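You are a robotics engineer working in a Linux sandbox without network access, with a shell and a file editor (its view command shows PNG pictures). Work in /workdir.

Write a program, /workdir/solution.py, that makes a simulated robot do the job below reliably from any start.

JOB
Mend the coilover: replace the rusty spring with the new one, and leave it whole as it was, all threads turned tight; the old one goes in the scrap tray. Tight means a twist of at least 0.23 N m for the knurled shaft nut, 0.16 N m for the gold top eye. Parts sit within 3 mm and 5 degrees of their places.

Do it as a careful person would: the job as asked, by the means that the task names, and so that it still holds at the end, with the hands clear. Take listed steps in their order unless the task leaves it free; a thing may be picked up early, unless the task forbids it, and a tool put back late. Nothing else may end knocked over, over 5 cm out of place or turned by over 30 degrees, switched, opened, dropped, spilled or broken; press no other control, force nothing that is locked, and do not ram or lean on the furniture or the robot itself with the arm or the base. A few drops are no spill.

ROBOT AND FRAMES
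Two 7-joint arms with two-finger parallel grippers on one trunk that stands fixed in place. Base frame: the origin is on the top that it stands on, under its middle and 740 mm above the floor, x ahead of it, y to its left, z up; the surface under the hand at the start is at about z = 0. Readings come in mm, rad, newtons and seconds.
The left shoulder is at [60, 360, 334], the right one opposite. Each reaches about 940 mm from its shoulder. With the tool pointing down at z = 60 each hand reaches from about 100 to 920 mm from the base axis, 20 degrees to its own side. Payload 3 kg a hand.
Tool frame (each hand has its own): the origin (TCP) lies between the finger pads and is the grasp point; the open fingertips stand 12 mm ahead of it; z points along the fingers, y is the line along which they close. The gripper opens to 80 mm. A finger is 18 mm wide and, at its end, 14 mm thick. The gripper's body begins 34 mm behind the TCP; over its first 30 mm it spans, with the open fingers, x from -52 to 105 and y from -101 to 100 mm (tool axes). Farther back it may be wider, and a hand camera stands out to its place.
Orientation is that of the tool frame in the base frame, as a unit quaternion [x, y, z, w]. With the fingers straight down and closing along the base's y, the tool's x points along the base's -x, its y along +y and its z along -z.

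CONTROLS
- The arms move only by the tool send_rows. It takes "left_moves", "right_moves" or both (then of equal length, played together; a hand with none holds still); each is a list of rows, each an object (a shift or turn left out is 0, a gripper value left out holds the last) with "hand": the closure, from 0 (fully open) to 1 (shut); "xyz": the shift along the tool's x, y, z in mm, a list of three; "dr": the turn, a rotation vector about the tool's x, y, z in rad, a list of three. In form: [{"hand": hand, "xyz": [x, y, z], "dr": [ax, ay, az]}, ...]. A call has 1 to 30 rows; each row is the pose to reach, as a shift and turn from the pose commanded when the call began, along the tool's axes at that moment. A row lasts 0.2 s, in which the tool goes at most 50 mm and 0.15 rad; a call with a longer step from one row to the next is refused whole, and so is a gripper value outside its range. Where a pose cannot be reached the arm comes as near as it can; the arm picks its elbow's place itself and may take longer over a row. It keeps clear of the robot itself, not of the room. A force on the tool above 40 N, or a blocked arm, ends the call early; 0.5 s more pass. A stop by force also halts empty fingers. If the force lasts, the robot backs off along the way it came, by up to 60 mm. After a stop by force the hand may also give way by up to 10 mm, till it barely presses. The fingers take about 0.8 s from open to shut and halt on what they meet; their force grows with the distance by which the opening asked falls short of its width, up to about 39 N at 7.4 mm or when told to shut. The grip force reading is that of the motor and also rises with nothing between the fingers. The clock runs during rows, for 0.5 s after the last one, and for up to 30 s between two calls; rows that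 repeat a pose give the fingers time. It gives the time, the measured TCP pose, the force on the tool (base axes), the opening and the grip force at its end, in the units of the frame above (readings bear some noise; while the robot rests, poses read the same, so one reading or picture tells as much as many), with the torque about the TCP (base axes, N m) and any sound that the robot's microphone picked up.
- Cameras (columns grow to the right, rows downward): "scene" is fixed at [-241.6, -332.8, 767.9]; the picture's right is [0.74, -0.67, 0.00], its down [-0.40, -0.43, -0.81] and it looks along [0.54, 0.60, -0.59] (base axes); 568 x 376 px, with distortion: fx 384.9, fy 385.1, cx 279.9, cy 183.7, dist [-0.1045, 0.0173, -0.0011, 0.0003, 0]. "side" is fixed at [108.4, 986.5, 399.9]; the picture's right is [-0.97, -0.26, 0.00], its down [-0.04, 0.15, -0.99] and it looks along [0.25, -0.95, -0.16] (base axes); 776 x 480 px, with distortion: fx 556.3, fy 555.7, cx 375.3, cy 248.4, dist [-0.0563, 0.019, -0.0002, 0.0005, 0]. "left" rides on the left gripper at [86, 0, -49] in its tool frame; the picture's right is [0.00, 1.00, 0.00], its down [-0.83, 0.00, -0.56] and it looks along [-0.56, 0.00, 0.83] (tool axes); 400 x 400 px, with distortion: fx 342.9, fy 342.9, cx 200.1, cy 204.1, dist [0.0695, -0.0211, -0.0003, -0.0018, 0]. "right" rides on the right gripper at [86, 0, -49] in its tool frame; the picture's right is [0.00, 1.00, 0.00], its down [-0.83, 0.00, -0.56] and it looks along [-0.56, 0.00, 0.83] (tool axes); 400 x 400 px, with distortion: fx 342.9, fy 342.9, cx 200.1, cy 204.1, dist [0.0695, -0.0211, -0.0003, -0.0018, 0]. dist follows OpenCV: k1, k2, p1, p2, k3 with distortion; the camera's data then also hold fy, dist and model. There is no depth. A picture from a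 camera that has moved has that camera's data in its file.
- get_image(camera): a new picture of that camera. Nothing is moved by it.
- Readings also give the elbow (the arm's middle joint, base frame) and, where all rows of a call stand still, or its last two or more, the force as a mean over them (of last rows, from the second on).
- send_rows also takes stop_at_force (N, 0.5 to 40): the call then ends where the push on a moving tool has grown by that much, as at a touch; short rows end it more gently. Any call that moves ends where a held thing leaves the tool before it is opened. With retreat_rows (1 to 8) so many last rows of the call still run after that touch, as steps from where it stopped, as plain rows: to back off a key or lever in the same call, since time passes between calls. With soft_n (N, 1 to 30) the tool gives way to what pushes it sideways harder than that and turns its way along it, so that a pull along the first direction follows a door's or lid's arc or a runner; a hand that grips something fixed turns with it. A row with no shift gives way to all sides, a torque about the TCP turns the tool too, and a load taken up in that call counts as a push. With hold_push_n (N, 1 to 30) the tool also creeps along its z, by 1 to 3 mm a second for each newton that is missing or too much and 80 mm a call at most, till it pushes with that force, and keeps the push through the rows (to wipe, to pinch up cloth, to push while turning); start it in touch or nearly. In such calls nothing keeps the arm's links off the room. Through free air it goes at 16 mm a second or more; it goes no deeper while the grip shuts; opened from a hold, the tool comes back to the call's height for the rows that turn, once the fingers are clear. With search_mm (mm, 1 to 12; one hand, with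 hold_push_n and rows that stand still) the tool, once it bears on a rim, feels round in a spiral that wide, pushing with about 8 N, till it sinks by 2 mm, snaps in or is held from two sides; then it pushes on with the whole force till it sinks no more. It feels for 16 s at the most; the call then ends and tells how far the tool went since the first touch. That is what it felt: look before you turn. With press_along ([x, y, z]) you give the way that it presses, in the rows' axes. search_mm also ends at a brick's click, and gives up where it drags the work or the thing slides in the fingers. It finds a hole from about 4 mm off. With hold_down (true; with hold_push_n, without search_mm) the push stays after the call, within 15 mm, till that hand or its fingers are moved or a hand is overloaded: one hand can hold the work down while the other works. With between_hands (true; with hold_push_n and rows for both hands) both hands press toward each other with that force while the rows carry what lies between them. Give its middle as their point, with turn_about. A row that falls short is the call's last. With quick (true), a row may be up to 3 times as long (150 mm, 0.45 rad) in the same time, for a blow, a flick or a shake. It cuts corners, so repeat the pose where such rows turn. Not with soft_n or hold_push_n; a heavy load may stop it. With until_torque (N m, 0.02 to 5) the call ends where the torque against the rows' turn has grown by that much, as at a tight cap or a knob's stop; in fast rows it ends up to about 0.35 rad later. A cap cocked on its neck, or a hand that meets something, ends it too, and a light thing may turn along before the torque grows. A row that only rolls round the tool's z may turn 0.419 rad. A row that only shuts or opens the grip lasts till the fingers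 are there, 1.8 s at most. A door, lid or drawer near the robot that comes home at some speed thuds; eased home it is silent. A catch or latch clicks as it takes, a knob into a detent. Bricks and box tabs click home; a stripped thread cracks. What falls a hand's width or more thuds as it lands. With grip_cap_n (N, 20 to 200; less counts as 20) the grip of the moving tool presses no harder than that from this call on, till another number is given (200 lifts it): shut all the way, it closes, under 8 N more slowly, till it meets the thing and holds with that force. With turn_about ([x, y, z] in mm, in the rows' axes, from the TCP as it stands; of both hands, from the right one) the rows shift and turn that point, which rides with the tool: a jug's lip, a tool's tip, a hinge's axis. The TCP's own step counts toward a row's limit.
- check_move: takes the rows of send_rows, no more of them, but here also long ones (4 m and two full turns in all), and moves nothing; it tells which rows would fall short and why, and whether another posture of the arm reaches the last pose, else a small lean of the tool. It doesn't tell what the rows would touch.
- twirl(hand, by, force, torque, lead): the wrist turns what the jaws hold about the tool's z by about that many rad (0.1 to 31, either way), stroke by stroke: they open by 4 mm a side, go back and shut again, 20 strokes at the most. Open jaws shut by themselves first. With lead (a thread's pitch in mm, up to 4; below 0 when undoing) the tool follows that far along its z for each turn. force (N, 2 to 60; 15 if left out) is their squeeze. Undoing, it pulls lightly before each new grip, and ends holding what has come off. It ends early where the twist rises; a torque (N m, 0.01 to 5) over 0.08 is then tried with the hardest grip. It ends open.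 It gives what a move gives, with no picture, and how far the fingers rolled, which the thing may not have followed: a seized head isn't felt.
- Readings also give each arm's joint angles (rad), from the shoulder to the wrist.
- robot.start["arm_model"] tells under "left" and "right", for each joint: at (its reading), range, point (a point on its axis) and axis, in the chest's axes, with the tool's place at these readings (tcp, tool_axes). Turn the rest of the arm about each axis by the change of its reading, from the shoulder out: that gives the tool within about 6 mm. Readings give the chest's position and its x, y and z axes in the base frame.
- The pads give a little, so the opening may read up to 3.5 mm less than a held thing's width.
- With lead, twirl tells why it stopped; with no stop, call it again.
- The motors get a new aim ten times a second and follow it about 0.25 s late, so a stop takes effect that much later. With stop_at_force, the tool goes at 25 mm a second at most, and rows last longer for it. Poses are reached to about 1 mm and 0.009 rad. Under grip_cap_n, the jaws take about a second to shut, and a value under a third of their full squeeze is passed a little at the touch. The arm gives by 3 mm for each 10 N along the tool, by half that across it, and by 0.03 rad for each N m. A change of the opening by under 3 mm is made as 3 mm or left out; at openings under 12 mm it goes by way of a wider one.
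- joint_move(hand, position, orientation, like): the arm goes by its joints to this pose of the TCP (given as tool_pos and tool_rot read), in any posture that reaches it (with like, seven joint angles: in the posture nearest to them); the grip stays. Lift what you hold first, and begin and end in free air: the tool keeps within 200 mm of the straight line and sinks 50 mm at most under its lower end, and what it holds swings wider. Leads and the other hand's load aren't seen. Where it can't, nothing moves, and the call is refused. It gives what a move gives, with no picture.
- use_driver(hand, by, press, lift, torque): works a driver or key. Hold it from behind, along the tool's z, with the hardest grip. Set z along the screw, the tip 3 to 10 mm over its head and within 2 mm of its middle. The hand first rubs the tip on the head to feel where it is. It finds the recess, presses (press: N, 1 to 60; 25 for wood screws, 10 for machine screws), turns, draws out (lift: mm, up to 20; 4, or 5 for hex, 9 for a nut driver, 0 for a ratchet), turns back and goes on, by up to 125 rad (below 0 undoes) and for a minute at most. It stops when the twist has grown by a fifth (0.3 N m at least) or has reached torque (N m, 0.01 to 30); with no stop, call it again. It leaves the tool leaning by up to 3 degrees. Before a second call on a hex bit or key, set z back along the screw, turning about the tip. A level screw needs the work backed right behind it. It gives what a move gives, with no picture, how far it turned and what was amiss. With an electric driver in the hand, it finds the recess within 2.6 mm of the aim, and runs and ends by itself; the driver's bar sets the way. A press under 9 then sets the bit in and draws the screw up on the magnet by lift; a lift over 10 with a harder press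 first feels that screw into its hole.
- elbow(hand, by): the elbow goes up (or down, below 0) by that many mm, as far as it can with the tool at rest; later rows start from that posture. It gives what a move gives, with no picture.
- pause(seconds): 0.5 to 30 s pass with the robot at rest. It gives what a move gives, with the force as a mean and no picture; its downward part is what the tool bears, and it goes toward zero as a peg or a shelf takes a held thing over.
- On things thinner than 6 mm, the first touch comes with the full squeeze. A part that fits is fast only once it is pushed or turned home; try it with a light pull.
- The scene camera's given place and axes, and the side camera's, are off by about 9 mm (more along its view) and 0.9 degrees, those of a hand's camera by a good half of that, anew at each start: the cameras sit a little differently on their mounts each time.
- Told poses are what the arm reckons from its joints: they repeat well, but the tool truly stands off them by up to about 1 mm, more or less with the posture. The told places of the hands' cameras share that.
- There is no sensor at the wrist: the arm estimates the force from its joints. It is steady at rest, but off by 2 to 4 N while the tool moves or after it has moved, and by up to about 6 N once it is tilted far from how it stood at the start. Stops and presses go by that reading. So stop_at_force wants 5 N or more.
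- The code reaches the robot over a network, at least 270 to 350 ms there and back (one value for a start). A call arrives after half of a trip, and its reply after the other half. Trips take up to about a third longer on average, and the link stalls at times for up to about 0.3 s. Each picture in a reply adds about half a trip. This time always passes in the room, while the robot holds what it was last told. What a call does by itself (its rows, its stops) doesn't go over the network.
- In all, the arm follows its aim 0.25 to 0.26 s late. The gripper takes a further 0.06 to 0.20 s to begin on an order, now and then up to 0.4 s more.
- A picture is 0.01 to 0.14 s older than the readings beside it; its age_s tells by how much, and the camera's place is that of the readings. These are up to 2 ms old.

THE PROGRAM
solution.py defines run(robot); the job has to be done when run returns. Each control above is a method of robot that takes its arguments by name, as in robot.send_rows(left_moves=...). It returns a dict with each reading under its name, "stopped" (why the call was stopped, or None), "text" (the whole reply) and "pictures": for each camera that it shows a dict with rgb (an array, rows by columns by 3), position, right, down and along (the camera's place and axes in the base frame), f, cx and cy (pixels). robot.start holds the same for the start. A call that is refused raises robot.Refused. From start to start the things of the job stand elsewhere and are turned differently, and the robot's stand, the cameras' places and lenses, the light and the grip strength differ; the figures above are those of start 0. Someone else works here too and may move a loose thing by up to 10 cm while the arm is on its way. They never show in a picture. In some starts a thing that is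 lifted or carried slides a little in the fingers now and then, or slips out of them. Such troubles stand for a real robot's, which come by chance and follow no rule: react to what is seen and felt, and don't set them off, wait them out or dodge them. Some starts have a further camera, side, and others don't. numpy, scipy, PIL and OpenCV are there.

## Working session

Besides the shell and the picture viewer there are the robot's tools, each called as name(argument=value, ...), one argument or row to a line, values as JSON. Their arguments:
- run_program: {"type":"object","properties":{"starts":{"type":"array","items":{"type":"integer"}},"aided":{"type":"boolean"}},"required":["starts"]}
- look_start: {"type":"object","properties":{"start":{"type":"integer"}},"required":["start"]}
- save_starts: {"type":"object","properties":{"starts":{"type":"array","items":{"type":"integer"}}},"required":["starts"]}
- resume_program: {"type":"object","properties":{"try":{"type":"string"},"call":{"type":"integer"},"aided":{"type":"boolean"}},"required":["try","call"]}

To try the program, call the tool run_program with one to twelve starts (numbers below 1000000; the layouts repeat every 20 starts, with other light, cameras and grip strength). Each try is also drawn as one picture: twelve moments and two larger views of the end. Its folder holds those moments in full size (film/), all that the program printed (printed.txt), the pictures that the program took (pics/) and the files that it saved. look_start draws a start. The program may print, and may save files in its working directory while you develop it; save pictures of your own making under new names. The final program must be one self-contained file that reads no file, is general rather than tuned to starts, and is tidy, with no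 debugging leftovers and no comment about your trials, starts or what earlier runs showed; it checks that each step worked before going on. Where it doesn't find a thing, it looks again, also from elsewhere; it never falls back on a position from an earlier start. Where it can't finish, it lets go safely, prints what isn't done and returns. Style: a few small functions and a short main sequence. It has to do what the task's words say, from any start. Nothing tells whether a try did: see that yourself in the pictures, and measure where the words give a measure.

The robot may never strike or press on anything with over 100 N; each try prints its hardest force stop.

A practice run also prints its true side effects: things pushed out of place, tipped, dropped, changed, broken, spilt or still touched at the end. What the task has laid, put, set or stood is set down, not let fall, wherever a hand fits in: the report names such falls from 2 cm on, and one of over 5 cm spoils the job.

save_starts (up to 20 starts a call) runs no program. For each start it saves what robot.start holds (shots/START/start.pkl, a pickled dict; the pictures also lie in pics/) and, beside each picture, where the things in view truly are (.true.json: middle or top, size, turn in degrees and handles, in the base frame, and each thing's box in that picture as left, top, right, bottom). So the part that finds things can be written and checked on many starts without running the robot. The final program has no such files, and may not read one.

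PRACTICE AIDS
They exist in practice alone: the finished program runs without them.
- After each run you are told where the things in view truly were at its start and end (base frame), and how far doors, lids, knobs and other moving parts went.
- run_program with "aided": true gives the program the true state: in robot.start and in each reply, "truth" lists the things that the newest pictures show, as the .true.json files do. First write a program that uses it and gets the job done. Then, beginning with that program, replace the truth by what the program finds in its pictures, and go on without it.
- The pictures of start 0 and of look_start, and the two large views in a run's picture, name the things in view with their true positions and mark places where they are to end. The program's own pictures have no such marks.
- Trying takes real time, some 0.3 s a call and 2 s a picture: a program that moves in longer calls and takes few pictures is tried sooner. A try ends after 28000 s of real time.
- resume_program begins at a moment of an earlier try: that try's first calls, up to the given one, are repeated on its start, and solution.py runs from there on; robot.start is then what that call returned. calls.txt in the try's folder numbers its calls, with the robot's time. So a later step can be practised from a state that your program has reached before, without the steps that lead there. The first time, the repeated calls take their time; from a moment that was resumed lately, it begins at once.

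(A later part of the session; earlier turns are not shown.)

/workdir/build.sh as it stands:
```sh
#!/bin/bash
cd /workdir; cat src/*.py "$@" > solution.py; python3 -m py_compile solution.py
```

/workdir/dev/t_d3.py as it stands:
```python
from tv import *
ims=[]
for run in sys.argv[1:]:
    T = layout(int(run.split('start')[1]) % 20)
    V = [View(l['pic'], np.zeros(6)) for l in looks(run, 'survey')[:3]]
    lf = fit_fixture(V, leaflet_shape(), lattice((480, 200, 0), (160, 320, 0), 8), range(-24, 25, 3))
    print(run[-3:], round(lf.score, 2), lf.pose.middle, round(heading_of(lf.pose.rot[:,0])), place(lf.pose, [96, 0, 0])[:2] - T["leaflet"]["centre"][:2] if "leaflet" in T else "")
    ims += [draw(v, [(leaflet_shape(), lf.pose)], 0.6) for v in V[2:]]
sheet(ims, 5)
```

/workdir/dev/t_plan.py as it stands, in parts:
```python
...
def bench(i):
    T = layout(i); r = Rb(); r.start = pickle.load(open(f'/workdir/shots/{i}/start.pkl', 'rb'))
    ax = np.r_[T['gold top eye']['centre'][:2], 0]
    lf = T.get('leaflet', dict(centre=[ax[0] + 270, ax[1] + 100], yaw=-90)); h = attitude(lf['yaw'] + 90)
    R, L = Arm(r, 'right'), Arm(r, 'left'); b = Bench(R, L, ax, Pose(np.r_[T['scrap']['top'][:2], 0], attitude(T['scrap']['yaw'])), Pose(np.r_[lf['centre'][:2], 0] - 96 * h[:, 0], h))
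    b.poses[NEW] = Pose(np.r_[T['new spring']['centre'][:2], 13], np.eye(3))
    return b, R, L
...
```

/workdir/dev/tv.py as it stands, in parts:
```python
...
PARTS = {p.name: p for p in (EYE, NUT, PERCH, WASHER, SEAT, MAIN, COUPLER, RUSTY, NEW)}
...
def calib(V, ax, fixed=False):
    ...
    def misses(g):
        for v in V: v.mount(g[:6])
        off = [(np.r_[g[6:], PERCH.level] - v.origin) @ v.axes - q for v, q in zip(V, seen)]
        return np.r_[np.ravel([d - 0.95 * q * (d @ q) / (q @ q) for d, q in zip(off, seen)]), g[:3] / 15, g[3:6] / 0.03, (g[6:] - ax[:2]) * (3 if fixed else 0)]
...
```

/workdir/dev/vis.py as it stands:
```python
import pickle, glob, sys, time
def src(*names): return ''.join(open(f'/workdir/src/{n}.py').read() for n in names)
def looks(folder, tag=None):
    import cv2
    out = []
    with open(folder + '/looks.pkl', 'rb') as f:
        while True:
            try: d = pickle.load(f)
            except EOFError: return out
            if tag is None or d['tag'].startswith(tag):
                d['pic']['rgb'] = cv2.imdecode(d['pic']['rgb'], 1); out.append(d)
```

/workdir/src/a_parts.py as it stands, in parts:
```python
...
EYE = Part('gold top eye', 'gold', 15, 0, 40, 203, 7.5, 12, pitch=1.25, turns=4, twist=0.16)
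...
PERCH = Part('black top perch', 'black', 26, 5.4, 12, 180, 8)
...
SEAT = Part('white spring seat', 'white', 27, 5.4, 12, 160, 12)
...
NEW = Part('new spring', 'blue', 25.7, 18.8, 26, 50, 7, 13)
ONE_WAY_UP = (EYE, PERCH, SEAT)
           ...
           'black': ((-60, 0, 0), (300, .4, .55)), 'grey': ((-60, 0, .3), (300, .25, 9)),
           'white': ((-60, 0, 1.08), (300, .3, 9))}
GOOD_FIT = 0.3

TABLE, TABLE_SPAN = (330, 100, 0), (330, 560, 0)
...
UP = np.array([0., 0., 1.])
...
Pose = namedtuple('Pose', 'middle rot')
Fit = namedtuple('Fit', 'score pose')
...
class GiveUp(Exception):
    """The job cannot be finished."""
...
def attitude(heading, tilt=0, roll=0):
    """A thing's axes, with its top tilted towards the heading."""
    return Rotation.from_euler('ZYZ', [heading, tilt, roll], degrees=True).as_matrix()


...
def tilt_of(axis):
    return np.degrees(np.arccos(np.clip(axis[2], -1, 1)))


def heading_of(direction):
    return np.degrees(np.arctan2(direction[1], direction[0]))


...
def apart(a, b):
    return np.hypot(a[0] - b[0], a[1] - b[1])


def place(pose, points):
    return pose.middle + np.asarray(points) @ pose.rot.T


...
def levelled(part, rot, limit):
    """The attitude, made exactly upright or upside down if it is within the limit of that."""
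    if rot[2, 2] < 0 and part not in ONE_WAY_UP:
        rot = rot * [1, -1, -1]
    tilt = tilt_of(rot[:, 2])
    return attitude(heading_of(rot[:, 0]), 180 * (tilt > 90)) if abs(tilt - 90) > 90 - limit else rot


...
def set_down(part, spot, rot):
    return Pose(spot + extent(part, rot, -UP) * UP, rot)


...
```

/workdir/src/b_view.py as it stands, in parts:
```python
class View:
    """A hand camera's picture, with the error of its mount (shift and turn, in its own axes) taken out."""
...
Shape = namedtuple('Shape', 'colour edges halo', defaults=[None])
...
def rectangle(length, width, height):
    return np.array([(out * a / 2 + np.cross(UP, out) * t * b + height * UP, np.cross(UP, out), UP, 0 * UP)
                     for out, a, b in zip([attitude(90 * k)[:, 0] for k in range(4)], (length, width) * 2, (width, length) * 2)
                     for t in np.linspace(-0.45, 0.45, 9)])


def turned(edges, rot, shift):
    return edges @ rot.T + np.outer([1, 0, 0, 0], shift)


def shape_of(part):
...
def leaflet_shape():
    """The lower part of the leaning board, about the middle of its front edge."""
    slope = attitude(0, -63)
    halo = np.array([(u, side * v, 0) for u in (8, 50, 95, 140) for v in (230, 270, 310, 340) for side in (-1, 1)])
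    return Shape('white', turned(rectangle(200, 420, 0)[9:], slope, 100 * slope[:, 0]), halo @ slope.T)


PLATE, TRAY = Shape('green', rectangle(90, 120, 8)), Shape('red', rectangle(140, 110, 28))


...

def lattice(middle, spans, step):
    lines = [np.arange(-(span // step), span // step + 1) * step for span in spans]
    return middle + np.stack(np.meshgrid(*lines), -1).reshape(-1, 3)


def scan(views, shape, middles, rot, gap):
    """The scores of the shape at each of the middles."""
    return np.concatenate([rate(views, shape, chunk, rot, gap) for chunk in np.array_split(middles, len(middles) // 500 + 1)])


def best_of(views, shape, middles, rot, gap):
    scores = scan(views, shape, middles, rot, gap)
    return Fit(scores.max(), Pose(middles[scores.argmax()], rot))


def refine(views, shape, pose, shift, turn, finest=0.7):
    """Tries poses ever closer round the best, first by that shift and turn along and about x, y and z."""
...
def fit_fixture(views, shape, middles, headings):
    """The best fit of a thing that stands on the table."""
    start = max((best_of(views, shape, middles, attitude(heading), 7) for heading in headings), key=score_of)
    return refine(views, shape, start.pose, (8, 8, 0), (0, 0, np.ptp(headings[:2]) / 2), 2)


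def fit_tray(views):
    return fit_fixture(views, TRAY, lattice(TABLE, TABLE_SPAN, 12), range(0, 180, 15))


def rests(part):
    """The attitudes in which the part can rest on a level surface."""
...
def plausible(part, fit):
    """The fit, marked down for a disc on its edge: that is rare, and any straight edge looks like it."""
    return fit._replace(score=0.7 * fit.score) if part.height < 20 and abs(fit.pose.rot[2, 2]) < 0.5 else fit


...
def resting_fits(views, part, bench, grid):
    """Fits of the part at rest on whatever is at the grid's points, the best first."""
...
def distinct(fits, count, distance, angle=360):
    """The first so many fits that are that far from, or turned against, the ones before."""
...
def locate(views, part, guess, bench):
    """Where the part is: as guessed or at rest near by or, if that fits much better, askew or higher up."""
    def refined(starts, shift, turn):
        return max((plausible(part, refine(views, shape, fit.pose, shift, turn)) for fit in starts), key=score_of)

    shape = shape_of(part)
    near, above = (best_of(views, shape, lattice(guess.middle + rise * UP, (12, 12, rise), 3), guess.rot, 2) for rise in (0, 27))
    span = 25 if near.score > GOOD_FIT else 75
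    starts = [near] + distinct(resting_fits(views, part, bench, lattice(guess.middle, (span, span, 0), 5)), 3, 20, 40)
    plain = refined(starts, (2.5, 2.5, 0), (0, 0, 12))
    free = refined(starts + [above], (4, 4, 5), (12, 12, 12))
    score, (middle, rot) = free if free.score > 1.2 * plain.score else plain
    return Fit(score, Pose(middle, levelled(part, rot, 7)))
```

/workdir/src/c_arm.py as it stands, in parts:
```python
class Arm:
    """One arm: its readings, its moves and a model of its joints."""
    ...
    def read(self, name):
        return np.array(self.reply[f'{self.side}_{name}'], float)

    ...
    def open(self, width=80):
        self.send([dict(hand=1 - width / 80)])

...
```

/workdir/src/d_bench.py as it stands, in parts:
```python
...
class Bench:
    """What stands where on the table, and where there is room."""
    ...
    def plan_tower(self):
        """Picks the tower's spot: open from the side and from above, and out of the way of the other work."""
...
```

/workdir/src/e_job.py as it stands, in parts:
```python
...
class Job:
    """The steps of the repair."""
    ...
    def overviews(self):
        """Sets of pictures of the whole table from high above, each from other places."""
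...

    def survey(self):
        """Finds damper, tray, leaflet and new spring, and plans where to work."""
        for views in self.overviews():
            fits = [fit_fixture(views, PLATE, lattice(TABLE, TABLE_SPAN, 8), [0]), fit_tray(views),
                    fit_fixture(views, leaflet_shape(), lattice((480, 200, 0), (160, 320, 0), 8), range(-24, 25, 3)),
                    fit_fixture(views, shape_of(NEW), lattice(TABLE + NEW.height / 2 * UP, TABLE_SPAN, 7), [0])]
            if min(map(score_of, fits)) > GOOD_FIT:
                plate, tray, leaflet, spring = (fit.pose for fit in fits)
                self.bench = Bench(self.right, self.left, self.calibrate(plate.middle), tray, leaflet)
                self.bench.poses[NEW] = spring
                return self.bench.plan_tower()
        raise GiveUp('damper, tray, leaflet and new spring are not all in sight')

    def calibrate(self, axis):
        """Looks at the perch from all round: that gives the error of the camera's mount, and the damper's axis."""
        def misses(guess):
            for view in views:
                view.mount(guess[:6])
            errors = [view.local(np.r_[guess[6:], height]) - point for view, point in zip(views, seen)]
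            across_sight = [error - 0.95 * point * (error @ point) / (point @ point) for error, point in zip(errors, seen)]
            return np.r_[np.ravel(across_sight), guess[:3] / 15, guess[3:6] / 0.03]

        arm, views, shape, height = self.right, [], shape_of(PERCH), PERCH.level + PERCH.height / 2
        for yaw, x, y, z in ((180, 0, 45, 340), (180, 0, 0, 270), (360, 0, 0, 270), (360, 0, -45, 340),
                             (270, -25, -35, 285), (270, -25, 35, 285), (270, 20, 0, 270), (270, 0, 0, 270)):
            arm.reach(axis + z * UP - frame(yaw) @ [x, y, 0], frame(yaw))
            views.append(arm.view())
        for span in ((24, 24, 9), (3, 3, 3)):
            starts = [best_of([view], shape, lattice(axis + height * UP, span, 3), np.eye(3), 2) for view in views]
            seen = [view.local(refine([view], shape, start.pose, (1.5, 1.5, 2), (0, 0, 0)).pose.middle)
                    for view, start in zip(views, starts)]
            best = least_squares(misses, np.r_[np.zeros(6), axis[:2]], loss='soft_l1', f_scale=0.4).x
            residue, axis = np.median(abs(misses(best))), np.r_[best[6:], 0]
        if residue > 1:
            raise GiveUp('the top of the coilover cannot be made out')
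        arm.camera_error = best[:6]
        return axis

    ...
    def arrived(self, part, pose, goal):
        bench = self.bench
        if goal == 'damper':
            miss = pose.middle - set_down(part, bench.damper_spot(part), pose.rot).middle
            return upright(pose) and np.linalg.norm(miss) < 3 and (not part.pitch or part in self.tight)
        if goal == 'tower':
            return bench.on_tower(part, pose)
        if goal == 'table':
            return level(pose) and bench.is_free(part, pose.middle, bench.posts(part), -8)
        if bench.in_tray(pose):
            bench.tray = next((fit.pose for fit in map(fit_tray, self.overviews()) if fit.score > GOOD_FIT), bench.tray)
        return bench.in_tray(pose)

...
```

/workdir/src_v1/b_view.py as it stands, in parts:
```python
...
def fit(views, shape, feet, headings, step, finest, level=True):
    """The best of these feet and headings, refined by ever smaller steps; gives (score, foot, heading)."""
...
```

View /workdir/m.png

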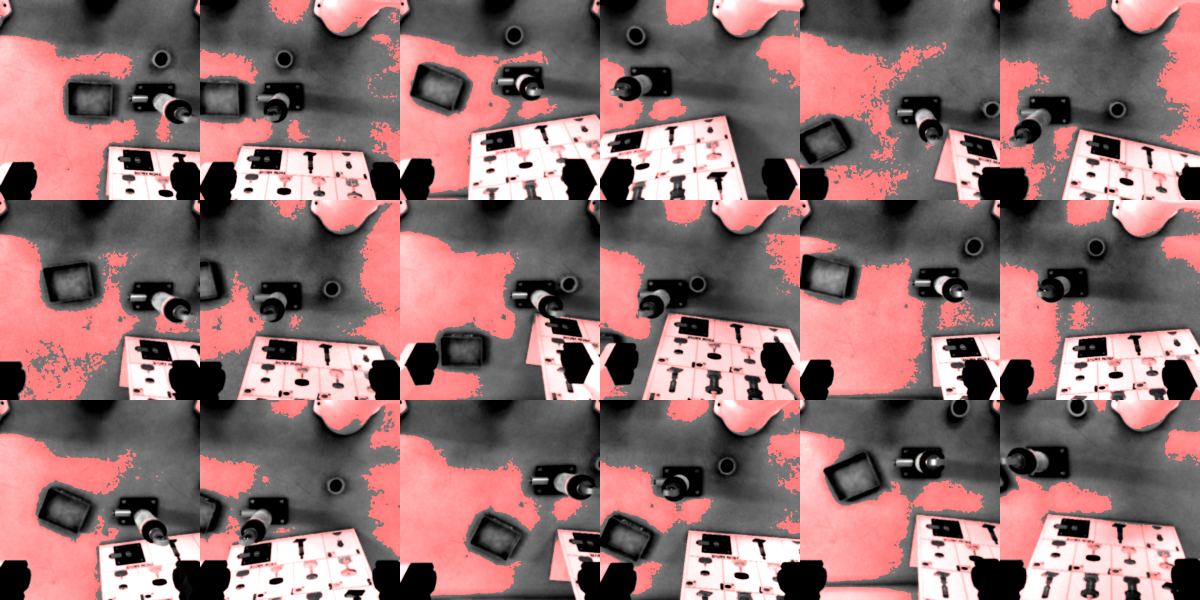

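```bash
cd /workdir && python3 - <<'E'
p='src/b_view.py'; s=open(p).read()
s=s.replace('''    halo = np.array([(u, side * v, 0) for u in (8, 50, 95, 140) for v in (230, 270, 310, 340) for side in (-1, 1)])
    return Shape('white', turned(rectangle(200, 420, 0)[9:], slope, 100 * slope[:, 0]), halo @ slope.T)
''','''    edges, *halos = (turned(rectangle(200 + more, 420 + more, 0)[9:], slope, 100 * slope[:, 0]) for more in (0, 40, 170, 240))
    return Shape('paper', edges, np.vstack(halos)[:, 0])
''')
open(p,'w').write(s)
p='src/a_parts.py'; s=open(p).read()
s=s.replace("'white': ((-60, 0, 1.08), (300, .3, 9))}","'white': ((-60, 0, 1.08), (300, .3, 9)), 'paper': ((-60, 0, 1.33), (300, .3, 9))}")
open(p,'w').write(s)
E
cd dev; python3 t_d3.py ../runs/024_start2{00,01,02,03,04,05,06,07,08,09,10,11} ../runs/021_start{103,114,116}
```

```text
200 0.52 [520.8 240.6   0. ] -6 
201 0.55 [427.2 110.2   0. ] 9 
202 0.71 [533.2  94.4   0. ] 5 [ 4.7 -4.5]
203 0.61 [453.  387.5   0. ] -3 [ 2.9 -5.2]
204 0.46 [493.2 364.3   0. ] -12 [12.2 -5.2]
205 0.57 [455.5 398.2   0. ] 2 [5.5 1. ]
206 0.43 [482.7 292.1   0. ] -8 
207 0.56 [494.9 259.2   0. ] 16 [12.9  9.3]
208 0.35 [418.5 324.6   0. ] -6 [ 7.  -4.3]
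209 0.67 [453.3 353.5   0. ] 7 
210 0.54 [450.2 318.9   0. ] 4 [9.  4.1]
211 0.62 [464.8 205.1   0. ] 8 [5.8 6. ]
103 0.63 [452.9 398.4   0. ] -5 [2.6 2. ]
114 0.49 [406.6  64.    0. ] 13 [8.2 1.1]
116 0.4 [400.6 265.5   0. ] -6 [-7.9 -1.3]
```

View /workdir/m.png

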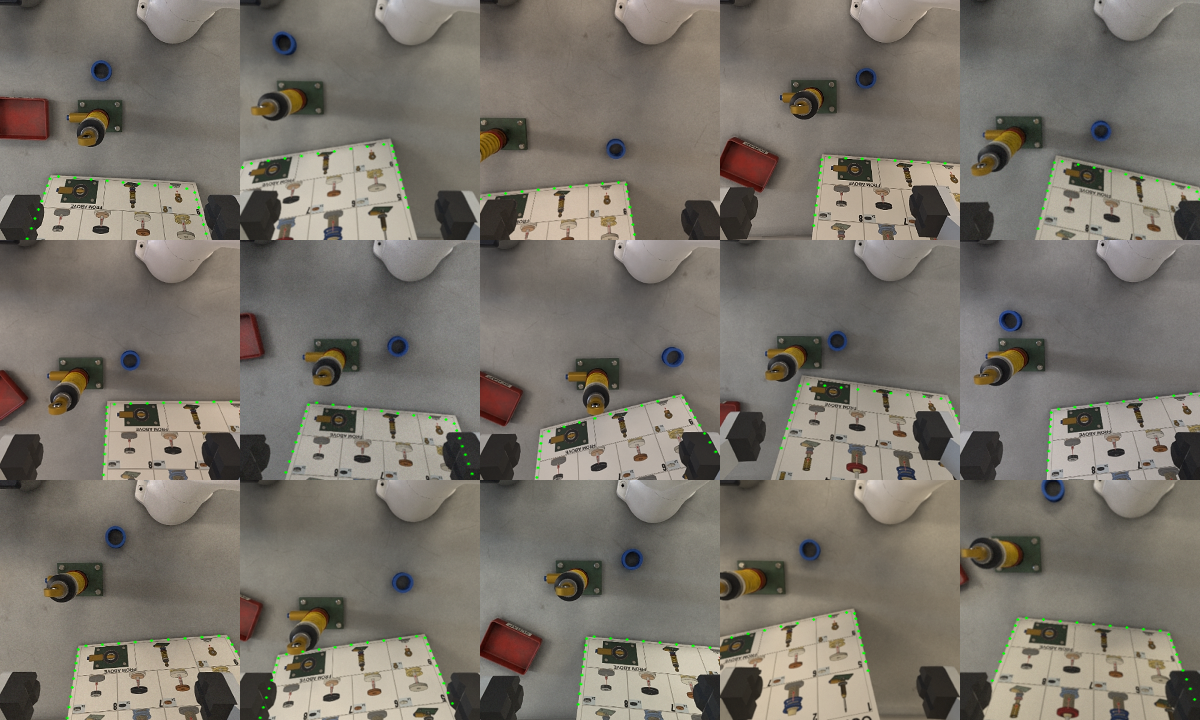

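```bash
cd /workdir && python3 - <<'E'
p='src/e_job.py'; s=open(p).read()
old=s[s.index("    def survey(self):"):s.index("    def calibrate(self")]
new='''    def sight(self, *searches):
        """The poses of things that stand on the table, from the first overview that shows them all."""
        for views in self.overviews():
            fits = [fit_fixture(views, *search) for search in searches]
            if min(map(score_of, fits)) > FAIR_FIT:
                return [fit.pose for fit in fits]
        raise GiveUp('the things of the job are not all in sight')

    def survey(self):
        """Finds damper, tray, leaflet and new spring, and plans where to work."""
        plate, = self.sight(PLATE)
        axis = self.calibrate(plate.middle)
        tray, leaflet, spring = self.sight(TRAY, LEAFLET, SPARE)
        self.bench = Bench(self.right, self.left, axis, tray, leaflet)
        self.bench.poses[NEW] = spring
        self.bench.plan_tower()

'''
s=s.replace(old,new)
s=s.replace("bench.tray = next((fit.pose for fit in map(fit_tray, self.overviews()) if fit.score > GOOD_FIT), bench.tray)","bench.tray, = self.sight(TRAY)")
open(p,'w').write(s)
p='src/a_parts.py'; s=open(p).read()
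s=s.replace("GOOD_FIT = 0.3","FAIR_FIT, GOOD_FIT = 0.17, 0.3")
open(p,'w').write(s)
p='src/b_view.py'; s=open(p).read()
s=s.replace('''PLATE, TRAY = Shape('green', rectangle(90, 120, 8)), Shape('red', rectangle(140, 110, 28))
''','''def lattice(middle, spans, step):
    lines = [np.arange(-(span // step), span // step + 1) * step for span in spans]
    return middle + np.stack(np.meshgrid(*lines), -1).reshape(-1, 3)


# Things that stand on the table: their shapes, and the places and headings at which they are sought.
PLATE = Shape('green', rectangle(90, 120, 8)), lattice(TABLE, TABLE_SPAN, 8), [0]
TRAY = Shape('red', rectangle(140, 110, 28)), lattice(TABLE, TABLE_SPAN, 12), range(0, 180, 15)
LEAFLET = leaflet_shape(), lattice((480, 200, 0), (160, 320, 0), 8), range(-24, 25, 3)
SPARE = shape_of(NEW), lattice(TABLE + NEW.height / 2 * UP, TABLE_SPAN, 7), [0]
''')
s=s.replace('''def lattice(middle, spans, step):
    lines = [np.arange(-(span // step), span // step + 1) * step for span in spans]
    return middle + np.stack(np.meshgrid(*lines), -1).reshape(-1, 3)


def scan(''','def scan(')
s=s.replace('''def fit_tray(views):
    return fit_fixture(views, TRAY, lattice(TABLE, TABLE_SPAN, 12), range(0, 180, 15))


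''','')
open(p,'w').write(s)
E
cat dev/t_loc.py dev/t_fallen.py; python3 - <<'E'
import sys; sys.path.insert(0,'/workdir/dev')
from vis import *
L=looks('/workdir/runs/024_start205')
print(len(L), L[20].keys()); print([l['tag'][:12] for l in L][:60]); print(L[20]['truth'].keys(), list(L[20]['truth'].values())[0])
E
```

```text
from tv import *
import tv
def pairs(run):
    Ls = looks(run, 'look'); return [(a, b) for a, b in zip(Ls, Ls[1:]) if a['tag'] == b['tag'] and 60 < b['pos'][2] - a['pos'][2] < 80 and apart(a['pos'], b['pos']) < 5]
if __name__ == '__main__':
  D = {}; t0 = time.time(); N = 0
  for run in sys.argv[1:]:
    T = layout(int(run.split('start')[1]) % 20); ax = np.r_[T['gold top eye']['centre'][:2], 0.]
    x, res = calib([View(l['pic'], np.zeros(6)) for l in looks(run, 'survey')[-8:]], ax); print(run[-3:], x[:3], x[6:] - ax[:2], res.std().round(2)); done = set()
    for a, b in pairs(run):
        n = a['tag'][5:]; t = a['truth'].get(n); key = t and (n[:9], int(t['centre'][2]), bool(sideways(a['rot'])))
        if not t or key in done: continue
        done.add(key); W = [View(l['pic'], x[:6]) for l in (a, b)]; c = np.array(t['centre']); N += 1
        g = Pose(c + [3, -2, 0], attitude(t['yaw'])) if t['tilt'] < 3 else set_down(PARTS[n], c + [10, 20, 0], np.eye(3))
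        s, p = locate(W, PARTS[n], g); xx = np.cross(a['rot'][:, 1], -UP); d = p.middle - c
        row = [10 * s, d @ xx, d @ a['rot'][:, 1], d[2], tilt_of(p.rot[:, 2]), (heading_of(p.rot[:, 0]) - t['yaw'] + 90) % 180 - 90 if n == EYE.name else 0]
        if t['tilt'] >= 3 or row[4] > 0.1 or abs(d).max() > 3: print('   odd', key, 'tilt', t['tilt'], np.array(row))
        else: D.setdefault(key, []).append(row)
  for k, d in sorted(D.items()):
      if len(d) > 1: print('   ', k, len(d), 'min', np.min(d, 0)[:1], 'mean', np.mean(d, 0)[[0, 1, 2, 5]], 'sd', np.std(d, 0)[[1, 2, 5]])
  print((time.time() - t0) / N)
from tv import *
ims = []; seen = set()
for run in sorted(glob.glob('../runs/024_start2*')) + ['../runs/021_start5']:
    for l in looks(run):
        for n, t in l['truth'].items():
            if n in PARTS and t.get('tilt', 0) > 15:
                v = View(l['pic'], l['err']); c = np.array(t['centre']); d = np.linalg.norm(c - v.origin); q = v.project(c)
                key = (run, n, tuple(c // 5))
                if d < 260 and key not in seen and (abs(q - 200) < 150).all():
                    seen.add(key); k = d / 60
                    im = draw(v, [(Shape('x', np.zeros((0, 4, 3))), Pose(c, np.eye(3)))], k, 150); cv2.putText(im, '%s %s t%d y%d z%d' % (run[-3:], n[:8], t['tilt'], t['yaw'], c[2]), (3, 12), 0, 0.42, (0, 255, 0), 1); ims.append(im)
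print(t); sheet(ims[:18], 6)
290 dict_keys(['tag', 'pic', 'truth', 'pos', 'rot', 'side', 'width', 'err', 'clock'])
['survey', 'survey', 'survey', 'survey', 'survey', 'survey', 'survey', 'survey', 'survey', 'survey', 'survey', 'look gold to', 'look gold to', 'held gold to', 'look gold to', 'look gold to', 'look knurled', 'look knurled', 'held knurled', 'look knurled', 'look knurled', 'look black t', 'look black t', 'held black t', 'look black t', 'look black t', 'look bronze ', 'look bronze ', 'held bronze ', 'look bronze ', 'look bronze ', 'look white s', 'look white s', 'held white s', 'look white s', 'look white s', 'look yellow ', 'look yellow ', 'held yellow ', 'look yellow ', 'look yellow ', 'look red spr', 'look red spr', 'held red spr', 'look red spr', 'look red spr', 'look rusty s', 'look rusty s', 'held rusty s', 'look rusty s', 'look rusty s', 'look rusty s', 'look rusty s', 'held rusty s', 'look rusty s', 'look rusty s', 'look new spr', 'look new spr', 'held new spr', 'look new spr']
dict_keys(['new spring', 'red spring coupler', 'yellow main spring', 'white spring seat', 'black top perch', 'knurled shaft nut', 'gold top eye', 'rusty spring', 'scrap tray', 'leaflet']) {'name': 'new spring', 'centre': [329.0, 255.0, 13.0], 'size': [52.0, 50.0, 27.0], 'yaw': -34.0, 'tilt': 0, 'foot_top_z': [0.0, 26.0]}
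```

```bash
cd /workdir && python3 - <<'E'
p='src/b_view.py'; s=open(p).read()
s=s.replace('''    starts = [near] + distinct(resting_fits(views, part, bench, lattice(guess.middle, (span, span, 0), 5)), 3, 20, 40)
''','''    starts = [near] + distinct(resting_fits(views, part, bench, lattice(guess.middle, (span, span, 0), 5)), 3, 20, 40)
    if part in (PERCH, SEAT):
        starts.append(best_of(views, shape, lattice(guess.middle, (12, 12, 0), 3), guess.rot * [1, -1, -1], 2))
''')
open(p,'w').write(s)
E
cat > dev/log.py <<'E'

import json, os, sys, pickle, time, traceback
np.set_printoptions(precision=1, suppress=True, linewidth=200)
_out = sys.stdout; sys.stdout = open('log.txt', 'w', buffering=1)
TRUTH = {}; TAG = ['survey']; JOB = []
def dump(d):
    with open('looks.pkl', 'ab') as f: pickle.dump(d, f)
def _view(arm):
    r = arm.robot.get_image(camera=arm.side)
    T = {t['name']: t for t in r.get('truth', [])}; TRUTH.update(T)
    pic = dict(r['pictures'][arm.side]); pic['rgb'] = cv2.imencode('.png', pic['rgb'])[1]
    b = JOB[0].bench if JOB else None
    st = b and dict(axis=b.axis, side_axis=b.side_axis, tray=tuple(b.tray), leaflet=tuple(b.leaflet), tower=b.tower, poses={p.name: tuple(q) for p, q in b.poses.items()})
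    dump(dict(tag=TAG[0], guess=TAG[1:], pic=pic, truth=T, pos=arm.pos, rot=arm.rot, side=arm.side, err=arm.camera_error, clock=arm.reply['clock'], bench=st))
    return View(r['pictures'][arm.side], arm.camera_error)
Arm.view = _view
def desc(rot): return '%d/%d' % (round(np.degrees(np.arctan2(-rot[0, 1], rot[1, 1])) + 180) % 360, round(np.degrees(np.arctan2(rot[2, 0], -rot[2, 2]))))
def short(part): return part.name.split()[-1] if 'spring' != part.name.split()[-1] else part.name.split()[-2]
def _st(a): return 't%d %s%s %s w%.1f F%s' % (a.reply['clock'], a.side[0], desc(a.rot), a.pos, a.width, a.read('wrist_force'))
def _tru(arm, part): return [(t['centre'], t['yaw'], t['tilt']) for t in arm.reply.get('truth', []) if t['name'] == part.name]
def _wrap(cls, name, show):
    f = getattr(cls, name)
    def g(self, *a, **k):
        try: r = f(self, *a, **k)
        except GiveUp as e:
            show(self, a, 'RAISED %s' % e); raise
        show(self, a, r); return r
    setattr(cls, name, g)
_init = Job.__init__
def init(self, robot): _init(self, robot); JOB.append(self)
Job.__init__ = init
_look = Job.look
def look(self, part, guess, goal):
    TRUTH.pop(part.name, None); TAG[:] = ['look ' + part.name, tuple(guess)]
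    try: return _look(self, part, guess, goal)
    finally: TAG[:] = ['search ' + part.name]
Job.look = look
_locate = locate
def locate(views, part, guess, bench):
    fit = _locate(views, part, guess, bench); t = TRUTH.get(part.name); p = fit.pose
    tilt = tilt_of(p.rot[:, 2]); err = p.middle - t['centre'] if t else None
    tt = t and (t['tilt'] if part in ONE_WAY_UP else min(t['tilt'], 180 - t['tilt']))
    bad = fit.score > GOOD_FIT and (not t or abs(err).max() > 3 or abs(tilt - tt) > 8) or t and fit.score <= GOOD_FIT
    print('look', short(part), 't%d' % JOB[0].arm.reply['clock'], JOB[0].arm.side[0] + desc(JOB[0].arm.rot), '%.2f' % fit.score, p.middle, 'tilt %d' % tilt, 'err', err, t and 'tt %d' % t['tilt'],
          'dh %d' % ((heading_of(p.rot[:, 0]) - t['yaw'] + 90) % 180 - 90) if t and part is EYE else '', 'BAD' if bad else '')
    return fit
_wrap(Bench, 'plan', lambda b, a, r: print('  plan', short(a[0]), a[2], r if isinstance(r, str) else f'{r.arm.side[0]}{desc(r.rot)} > {r.spot} {desc(r.put_rot)}'))
for _n in ('pick', 'put'):
    _wrap(Job, _n, lambda j, a, r, n=_n: print('  ', n, r or '', _st(j.arm), _tru(j.arm, a[0])))
for _n in ('undo', 'start', 'run_down', 'tighten'):
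    _wrap(Thread, _n, lambda j, a, r, n=_n: print('  ', n, r or '', _st(j.arm), 'M', round(j.arm.read('moment')[2], 2), _tru(j.arm, j.part), 'axis', j.bench.axis[:2]))
_send = Arm.send
def send(self, rows, **o):
    try: return _send(self, rows, **o)
    finally:
        st = self.reply['stopped']; snd = [l[:90] for l in self.reply['text'].split('\n') if 'sound' in l or 'heard' in l]
        if snd or (st and 'as much as was asked' not in st): print('      STOP t%d' % self.reply['clock'], self.pos, (st or '')[:110], snd)
Arm.send = send
_fail = Arm.fail
def fail(self, pos, rot): print('      FAIL', pos, desc(rot), 'at', _st(self), self.read('joint angles')); _fail(self, pos, rot)
Arm.fail = fail
_roll = Arm.roll
def roll(self, angle, *a, **k):
    r = _roll(self, angle, *a, **k)
    if angle == 0.07: print('%s:%.1f:%.2f' % (desc(self.rot)[:-2], self.width, self.read('moment')[2]), end=' ')
    return r
Arm.roll = roll
_survey = Job.survey
def survey(self):
    _survey(self); b = self.bench; g = lambda n, k='centre': np.array(TRUTH.get(n, {}).get(k, [0, 0])[:2])
    print('survey t%d' % self.arm.reply['clock'], b.axis[:2], 'err', b.axis[:2] - g('gold top eye'), 'tray', b.tray.middle[:2] - g('scrap tray'), 'new', b.poses[NEW].middle[:2] - g('new spring'), 'leaf', place(b.leaflet, [96, 0, 0])[:2] - g('leaflet'), 'tower', b.tower[:2], desc(b.tower_side), 'cam', self.right.camera_error[:3], np.degrees(self.right.camera_error[3:]))
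Job.survey = survey
_run = run
def run(robot):
    try: _run(robot)
    except Exception:
        traceback.print_exc(file=sys.stdout); print('CRASH', traceback.format_exc()[-200:], file=_out)
    L = open('log.txt').read(); print('cpu %d' % time.process_time(), 'slips', L.count('left the tool'), 'BAD', L.count('BAD'), 'FAIL', L.count('FAIL'), L.strip().split('\n')[-1][:100], file=_out)
E
cat > dev/t_loc.py <<'E'
from t_plan import *
np.set_printoptions(precision=1)
def pairs(run):
    Ls = looks(run, 'look'); return [(a, b) for a, b in zip(Ls, Ls[1:]) if a['tag'] == b['tag'] and 60 < b['pos'][2] - a['pos'][2] < 80 and apart(a['pos'], b['pos']) < 5]
for run in sys.argv[1:]:
    B, R, L = bench(int(run.split('start')[1]) % 20)
    x, res = calib([View(l['pic'], np.zeros(6)) for l in looks(run, 'survey')[-8:]], B.axis); t0 = time.time(); N = 0
    for a, b in pairs(run):
        n = a['tag'][5:]; t = a['truth'].get(n)
        for m, u in a['truth'].items():
            if m in PARTS: B.poses[PARTS[m]] = Pose(np.array(u['centre'], float), attitude(u['yaw'], u['tilt']))
        if not t: continue
        W = [View(l['pic'], x[:6]) for l in (a, b)]; c = np.array(t['centre']); N += 1
        g = Pose(c + [3, -2, 0], attitude(t['yaw'])) if t['tilt'] < 3 else set_down(PARTS[n], c * (1 - UP) + [10, 20, 0], np.eye(3))
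        s, p = locate(W, PARTS[n], g, B); d = p.middle - c
        if t['tilt'] >= 3 or tilt_of(p.rot[:, 2]) > 0.1 or abs(d).max() > 2.5 or s < 0.4: print('   odd', n, c, 'tilt', t['tilt'], round(s, 2), d, round(tilt_of(p.rot[:, 2])))
    print(run, N, (time.time() - t0) / N)
E
cd dev; sed -i 's/PERCH.level/(PERCH.level + 6)/g' tv.py; (python3 t_loc.py ../runs/024_start205 > /tmp/a.txt & python3 t_loc.py ../runs/024_start207 > /tmp/b.txt; wait); cat /tmp/a.txt /tmp/b.txt
```

```text
   odd white spring seat [368. 120. 166.] tilt 0 0.74 [ 0.9 -3.   4. ] 0
   odd yellow main spring [368. 120. 124.] tilt 0 0.68 [ 0.5 -2.5  0. ] 0
   odd rusty spring [369. 120.  63.] tilt 0 0.41 [ 0.1 -2.7  0. ] 0
   odd new spring [365. 224.  25.] tilt 90 0.42 [-0.4 -4.4  0.7] 90
   odd yellow main spring [368. 121. 106.] tilt 0 0.67 [ 0.4 -3.2  0. ] 0
   odd yellow main spring [368. 121. 106.] tilt 0 0.69 [ 0.5 -3.   0. ] 0
   odd yellow main spring [368. 121. 106.] tilt 0 0.68 [ 0.4 -2.9  0. ] 0
   odd yellow main spring [368. 121. 106.] tilt 0 0.69 [ 0.4 -2.8  0. ] 0
   odd yellow main spring [367. 120. 106.] tilt 0 0.69 [ 0.4 -2.8  0. ] 0
   odd yellow main spring [368. 120. 106.] tilt 0 0.68 [ 0.3 -2.7  0. ] 0
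   odd yellow main spring [368. 120. 106.] tilt 0 0.68 [ 0.2 -2.6  0. ] 0
   odd yellow main spring [369. 120. 106.] tilt 0 0.68 [ 0.3 -3.   0. ] 0
   odd yellow main spring [369. 120. 106.] tilt 0 0.69 [ 0.2 -2.8  0. ] 0
   odd yellow main spring [368. 119. 106.] tilt 0 0.68 [ 0.9 -3.   0. ] 0
   odd yellow main spring [368. 119. 106.] tilt 0 0.69 [ 0.8 -2.7  0. ] 0
   odd yellow main spring [367. 120. 106.] tilt 0 0.68 [ 0.5 -3.1  0. ] 0
   odd yellow main spring [368. 120. 106.] tilt 0 0.68 [ 0.2 -3.   0. ] 0
   odd yellow main spring [368. 120. 106.] tilt 0 0.69 [ 0.1 -2.9  0. ] 0
   odd yellow main spring [369. 120. 106.] tilt 0 0.68 [ 0.2 -2.7  0. ] 0
   odd yellow main spring [369. 120. 106.] tilt 0 0.68 [ 0.1 -2.6  0. ] 0
   odd white spring seat [369. 120. 148.] tilt 0 0.74 [ 0.1 -3.1  4. ] 0
   odd gold top eye [ 98. 132.  14.] tilt 81 0.0 [27.7  3.5 -6.6] 29
../runs/024_start205 108 1.6073104430128027
   odd gold top eye [340.  36.   9.] tilt 99 0.67 [ 2.2 -0.4  0.8] 99
   odd white spring seat [368. 220. 166.] tilt 0 0.67 [ 1.9 -2.3  4. ] 0
   odd white spring seat [361.  60.  12.] tilt 22 0.87 [ 1.8  1.1 -0.8] 21
   odd rusty spring [368. 220.  63.] tilt 0 0.36 [ 1.4 -0.9  0. ] 0
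   odd rusty spring [219. 220. 101.] tilt 0 0.56 [ 1.5 -3.4  4. ] 0
   odd rusty spring [219. 220. 101.] tilt 0 0.55 [ 1.5 -3.1  4. ] 0
   odd new spring [220. 220. 101.] tilt 0 0.0 [ 21.3 -16.3   0. ] 0
   odd new spring [218. 219. 101.] tilt 0 0.0 [17.7 -9.4 -3.9] 21
   odd white spring seat [361.  60.  12.] tilt 22 0.87 [1.8 0.5 0.1] 22
   odd white spring seat [361.  60.  12.] tilt 22 0.87 [ 1.8  0.8 -0. ] 22
   odd white spring seat [361.  60.  12.] tilt 22 0.87 [ 1.9  0.6 -0.2] 22
   odd white spring seat [361.  60.  12.] tilt 22 0.88 [ 1.6  1.  -0.6] 22
   odd white spring seat [361.  60.  12.] tilt 22 0.87 [ 1.8  0.9 -1. ] 21
   odd white spring seat [361.  60.  12.] tilt 22 0.87 [ 1.7  1.  -0.9] 21
   odd white spring seat [361.  60.  12.] tilt 22 0.87 [ 1.7  1.  -0.9] 21
   odd white spring seat [361.  60.  12.] tilt 22 0.88 [1.8 0.5 0.1] 22
   odd white spring seat [361.  60.  12.] tilt 22 0.87 [1.6 0.4 0.2] 22
   odd white spring seat [361.  60.  12.] tilt 22 0.87 [ 1.8  0.6 -0.1] 22
   odd white spring seat [361.  60.  12.] tilt 22 0.88 [ 1.7  0.5 -0. ] 22
   odd bronze thrust washer [368. 220. 168.] tilt 0 0.42 [ 2.5 -1.1  0. ] 0
../runs/024_start207 70 1.596726291520255
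```

```bash
cd /workdir && python3 - <<'E'
p='src/b_view.py'; s=open(p).read()
old=s[s.index("def locate("):]
new='''def locate(views, part, guess, bench):
    """Where the part is: as guessed or, if that fits clearly better, at rest near by, askew or higher up."""
    def refined(starts, shift, turn):
        return max((plausible(part, refine(views, shape, fit.pose, shift, turn)) for fit in starts), key=score_of)

    shape = shape_of(part)
    near, above = (best_of(views, shape, lattice(guess.middle + rise * UP, (12, 12, rise), 3), guess.rot, 2) for rise in (0, 27))
    span = 25 if near.score > GOOD_FIT else 75
    others = distinct(resting_fits(views, part, bench, lattice(guess.middle, (span, span, 0), 5)), 3, 20, 40)
    if part in (PERCH, SEAT):
        others.append(best_of(views, shape, lattice(guess.middle, (12, 12, 0), 3), guess.rot * [1, -1, -1], 2))
    best = refined([near], (2.5, 2.5, 0), (0, 0, 12))
    for fit, lead in ((refined(others or [near], (2.5, 2.5, 0), (0, 0, 12)), 1.1 if guess is bench.poses[part] else 1),
                      (refined([near, above] + others, (4, 4, 5), (12, 12, 12)), 1.2)):
        best = fit if fit.score > lead * best.score else best
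    return Fit(best.score, Pose(best.pose.middle, levelled(part, best.pose.rot, 7)))
'''
s=s.replace(old,new)
open(p,'w').write(s)
E
./build.sh dev/log.py && echo ok
```

```text
ok
```

run_program(
  starts=[200,201,203],
  aided=true,
)

```text
start 200: the program ran to its end; ended at 1304 s after 703 calls; force stops 0; side effects: none; picture: runs/027_start200/film.png
truly, at the start (base frame, mm): new spring middle [198.0, 177.0, 13.0], turned 117.0 degrees; red spring coupler middle [318.0, 170.0, 80.0], turned -90.0 degrees; yellow main spring middle [318.0, 170.0, 124.0], turned -90.0 degrees; white spring seat middle [318.0, 170.0, 166.0], turned -90.0 degrees; bronze thrust washer middle [318.0, 170.0, 176.0], turned -90.0 degrees; black top perch middle [318.0, 170.0, 186.0], turned -90.0 degrees; knurled shaft nut middle [318.0, 170.0, 197.0], turned -90.0 degrees; gold top eye middle [318.0, 170.0, 223.0], turned -90.0 degrees; rusty spring middle [318.0, 170.0, 63.0], turned -90.0 degrees; scrap top [322.0, -39.0, 4.0], turned -92.0 degrees; leaflet middle [598.0, 228.0, 133.0], turned -93.0 degrees
truly, at the end (base frame, mm): new spring middle [318.0, 170.0, 63.0], turned -63.0 degrees; red spring coupler middle [318.0, 170.0, 80.0], turned -91.0 degrees; yellow main spring middle [318.0, 171.0, 124.0], turned -91.0 degrees; white spring seat middle [318.0, 170.0, 166.0], turned -92.0 degrees; bronze thrust washer middle [318.0, 170.0, 176.0], turned -93.0 degrees; black top perch middle [318.0, 170.0, 186.0], turned -93.0 degrees; knurled shaft nut middle [318.0, 170.0, 197.0], turned -97.0 degrees; gold top eye middle [318.0, 170.0, 223.0], turned -89.0 degrees; rusty spring middle [323.0, -35.0, 17.0], turned -106.0 degrees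; scrap top [322.0, -39.0, 4.0], turned -92.0 degrees
cpu 65 slips 0 BAD 0 FAIL 0 The coilover is mended.

start 201: the program ran to its end; ended at 1767 s after 905 calls; force stops 2, the hardest at 144 N; side effects: none; picture: runs/027_start201/film.png
truly, at the start (base frame, mm): new spring middle [133.0, 41.0, 13.0], turned -10.0 degrees; red spring coupler middle [268.0, 70.0, 80.0], turned -90.0 degrees; yellow main spring middle [268.0, 70.0, 124.0], turned -90.0 degrees; white spring seat middle [268.0, 70.0, 166.0], turned -90.0 degrees; bronze thrust washer middle [268.0, 70.0, 176.0], turned -90.0 degrees; black top perch middle [268.0, 70.0, 186.0], turned -90.0 degrees; knurled shaft nut middle [268.0, 70.0, 197.0], turned -90.0 degrees; gold top eye middle [268.0, 70.0, 223.0], turned -90.0 degrees; rusty spring middle [268.0, 70.0, 63.0], turned -90.0 degrees; scrap top [289.0, -202.0, 4.0], turned -112.0 degrees
truly, at the end (base frame, mm): new spring middle [268.0, 70.0, 63.0], turned 3.0 degrees; red spring coupler middle [268.0, 70.0, 80.0], turned -90.0 degrees; yellow main spring middle [268.0, 70.0, 124.0], turned -91.0 degrees; white spring seat middle [268.0, 70.0, 166.0], turned -91.0 degrees; bronze thrust washer middle [268.0, 70.0, 176.0], turned -77.0 degrees; black top perch middle [268.0, 70.0, 186.0], turned 132.0 degrees; knurled shaft nut middle [268.0, 70.0, 197.0], turned -111.0 degrees; gold top eye middle [227.0, -75.0, 20.0], turned 157.0 degrees; rusty spring middle [291.0, -196.0, 17.0], turned -45.0 degrees; scrap top [289.0, -202.0, 4.0], turned -112.0 degrees; scrap tray middle [289.0, -202.0, 14.0], turned -112.0 degrees; leaflet middle [510.0, 125.0, 133.0], turned -80.0 degrees
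cpu 99 slips 0 BAD 18 FAIL 2 Not done: the gold top eye did not get to the damper.

start 203: the program ran to its end; ended at 1329 s after 733 calls; force stops 0; side effects: none; picture: runs/027_start203/film.png
truly, at the start (base frame, mm): new spring middle [220.0, 307.0, 13.0], turned 61.0 degrees; red spring coupler middle [268.0, 170.0, 80.0], turned -90.0 degrees; yellow main spring middle [268.0, 170.0, 124.0], turned -90.0 degrees; white spring seat middle [268.0, 170.0, 166.0], turned -90.0 degrees; bronze thrust washer middle [268.0, 170.0, 176.0], turned -90.0 degrees; black top perch middle [268.0, 170.0, 186.0], turned -90.0 degrees; knurled shaft nut middle [268.0, 170.0, 197.0], turned -90.0 degrees; gold top eye middle [268.0, 170.0, 223.0], turned -90.0 degrees; rusty spring middle [268.0, 170.0, 63.0], turned -90.0 degrees; scrap top [457.0, -21.0, 4.0], turned -118.0 degrees; leaflet middle [546.0, 388.0, 133.0], turned -95.0 degrees; scrap tray middle [457.0, -21.0, 14.0], turned -118.0 degrees
truly, at the end (base frame, mm): new spring middle [268.0, 170.0, 63.0], turned 18.0 degrees; red spring coupler middle [269.0, 170.0, 80.0], turned -91.0 degrees; yellow main spring middle [269.0, 169.0, 124.0], turned -91.0 degrees; white spring seat middle [268.0, 169.0, 166.0], turned -91.0 degrees; bronze thrust washer middle [269.0, 170.0, 176.0], turned -93.0 degrees; black top perch middle [268.0, 169.0, 186.0], turned -109.0 degrees; knurled shaft nut middle [268.0, 170.0, 197.0], turned -98.0 degrees; gold top eye middle [268.0, 170.0, 223.0], turned -89.0 degrees; rusty spring middle [459.0, -20.0, 17.0], turned -60.0 degrees; scrap top [457.0, -21.0, 4.0], turned -118.0 degrees
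cpu 72 slips 0 BAD 0 FAIL 1 The coilover is mended.
```

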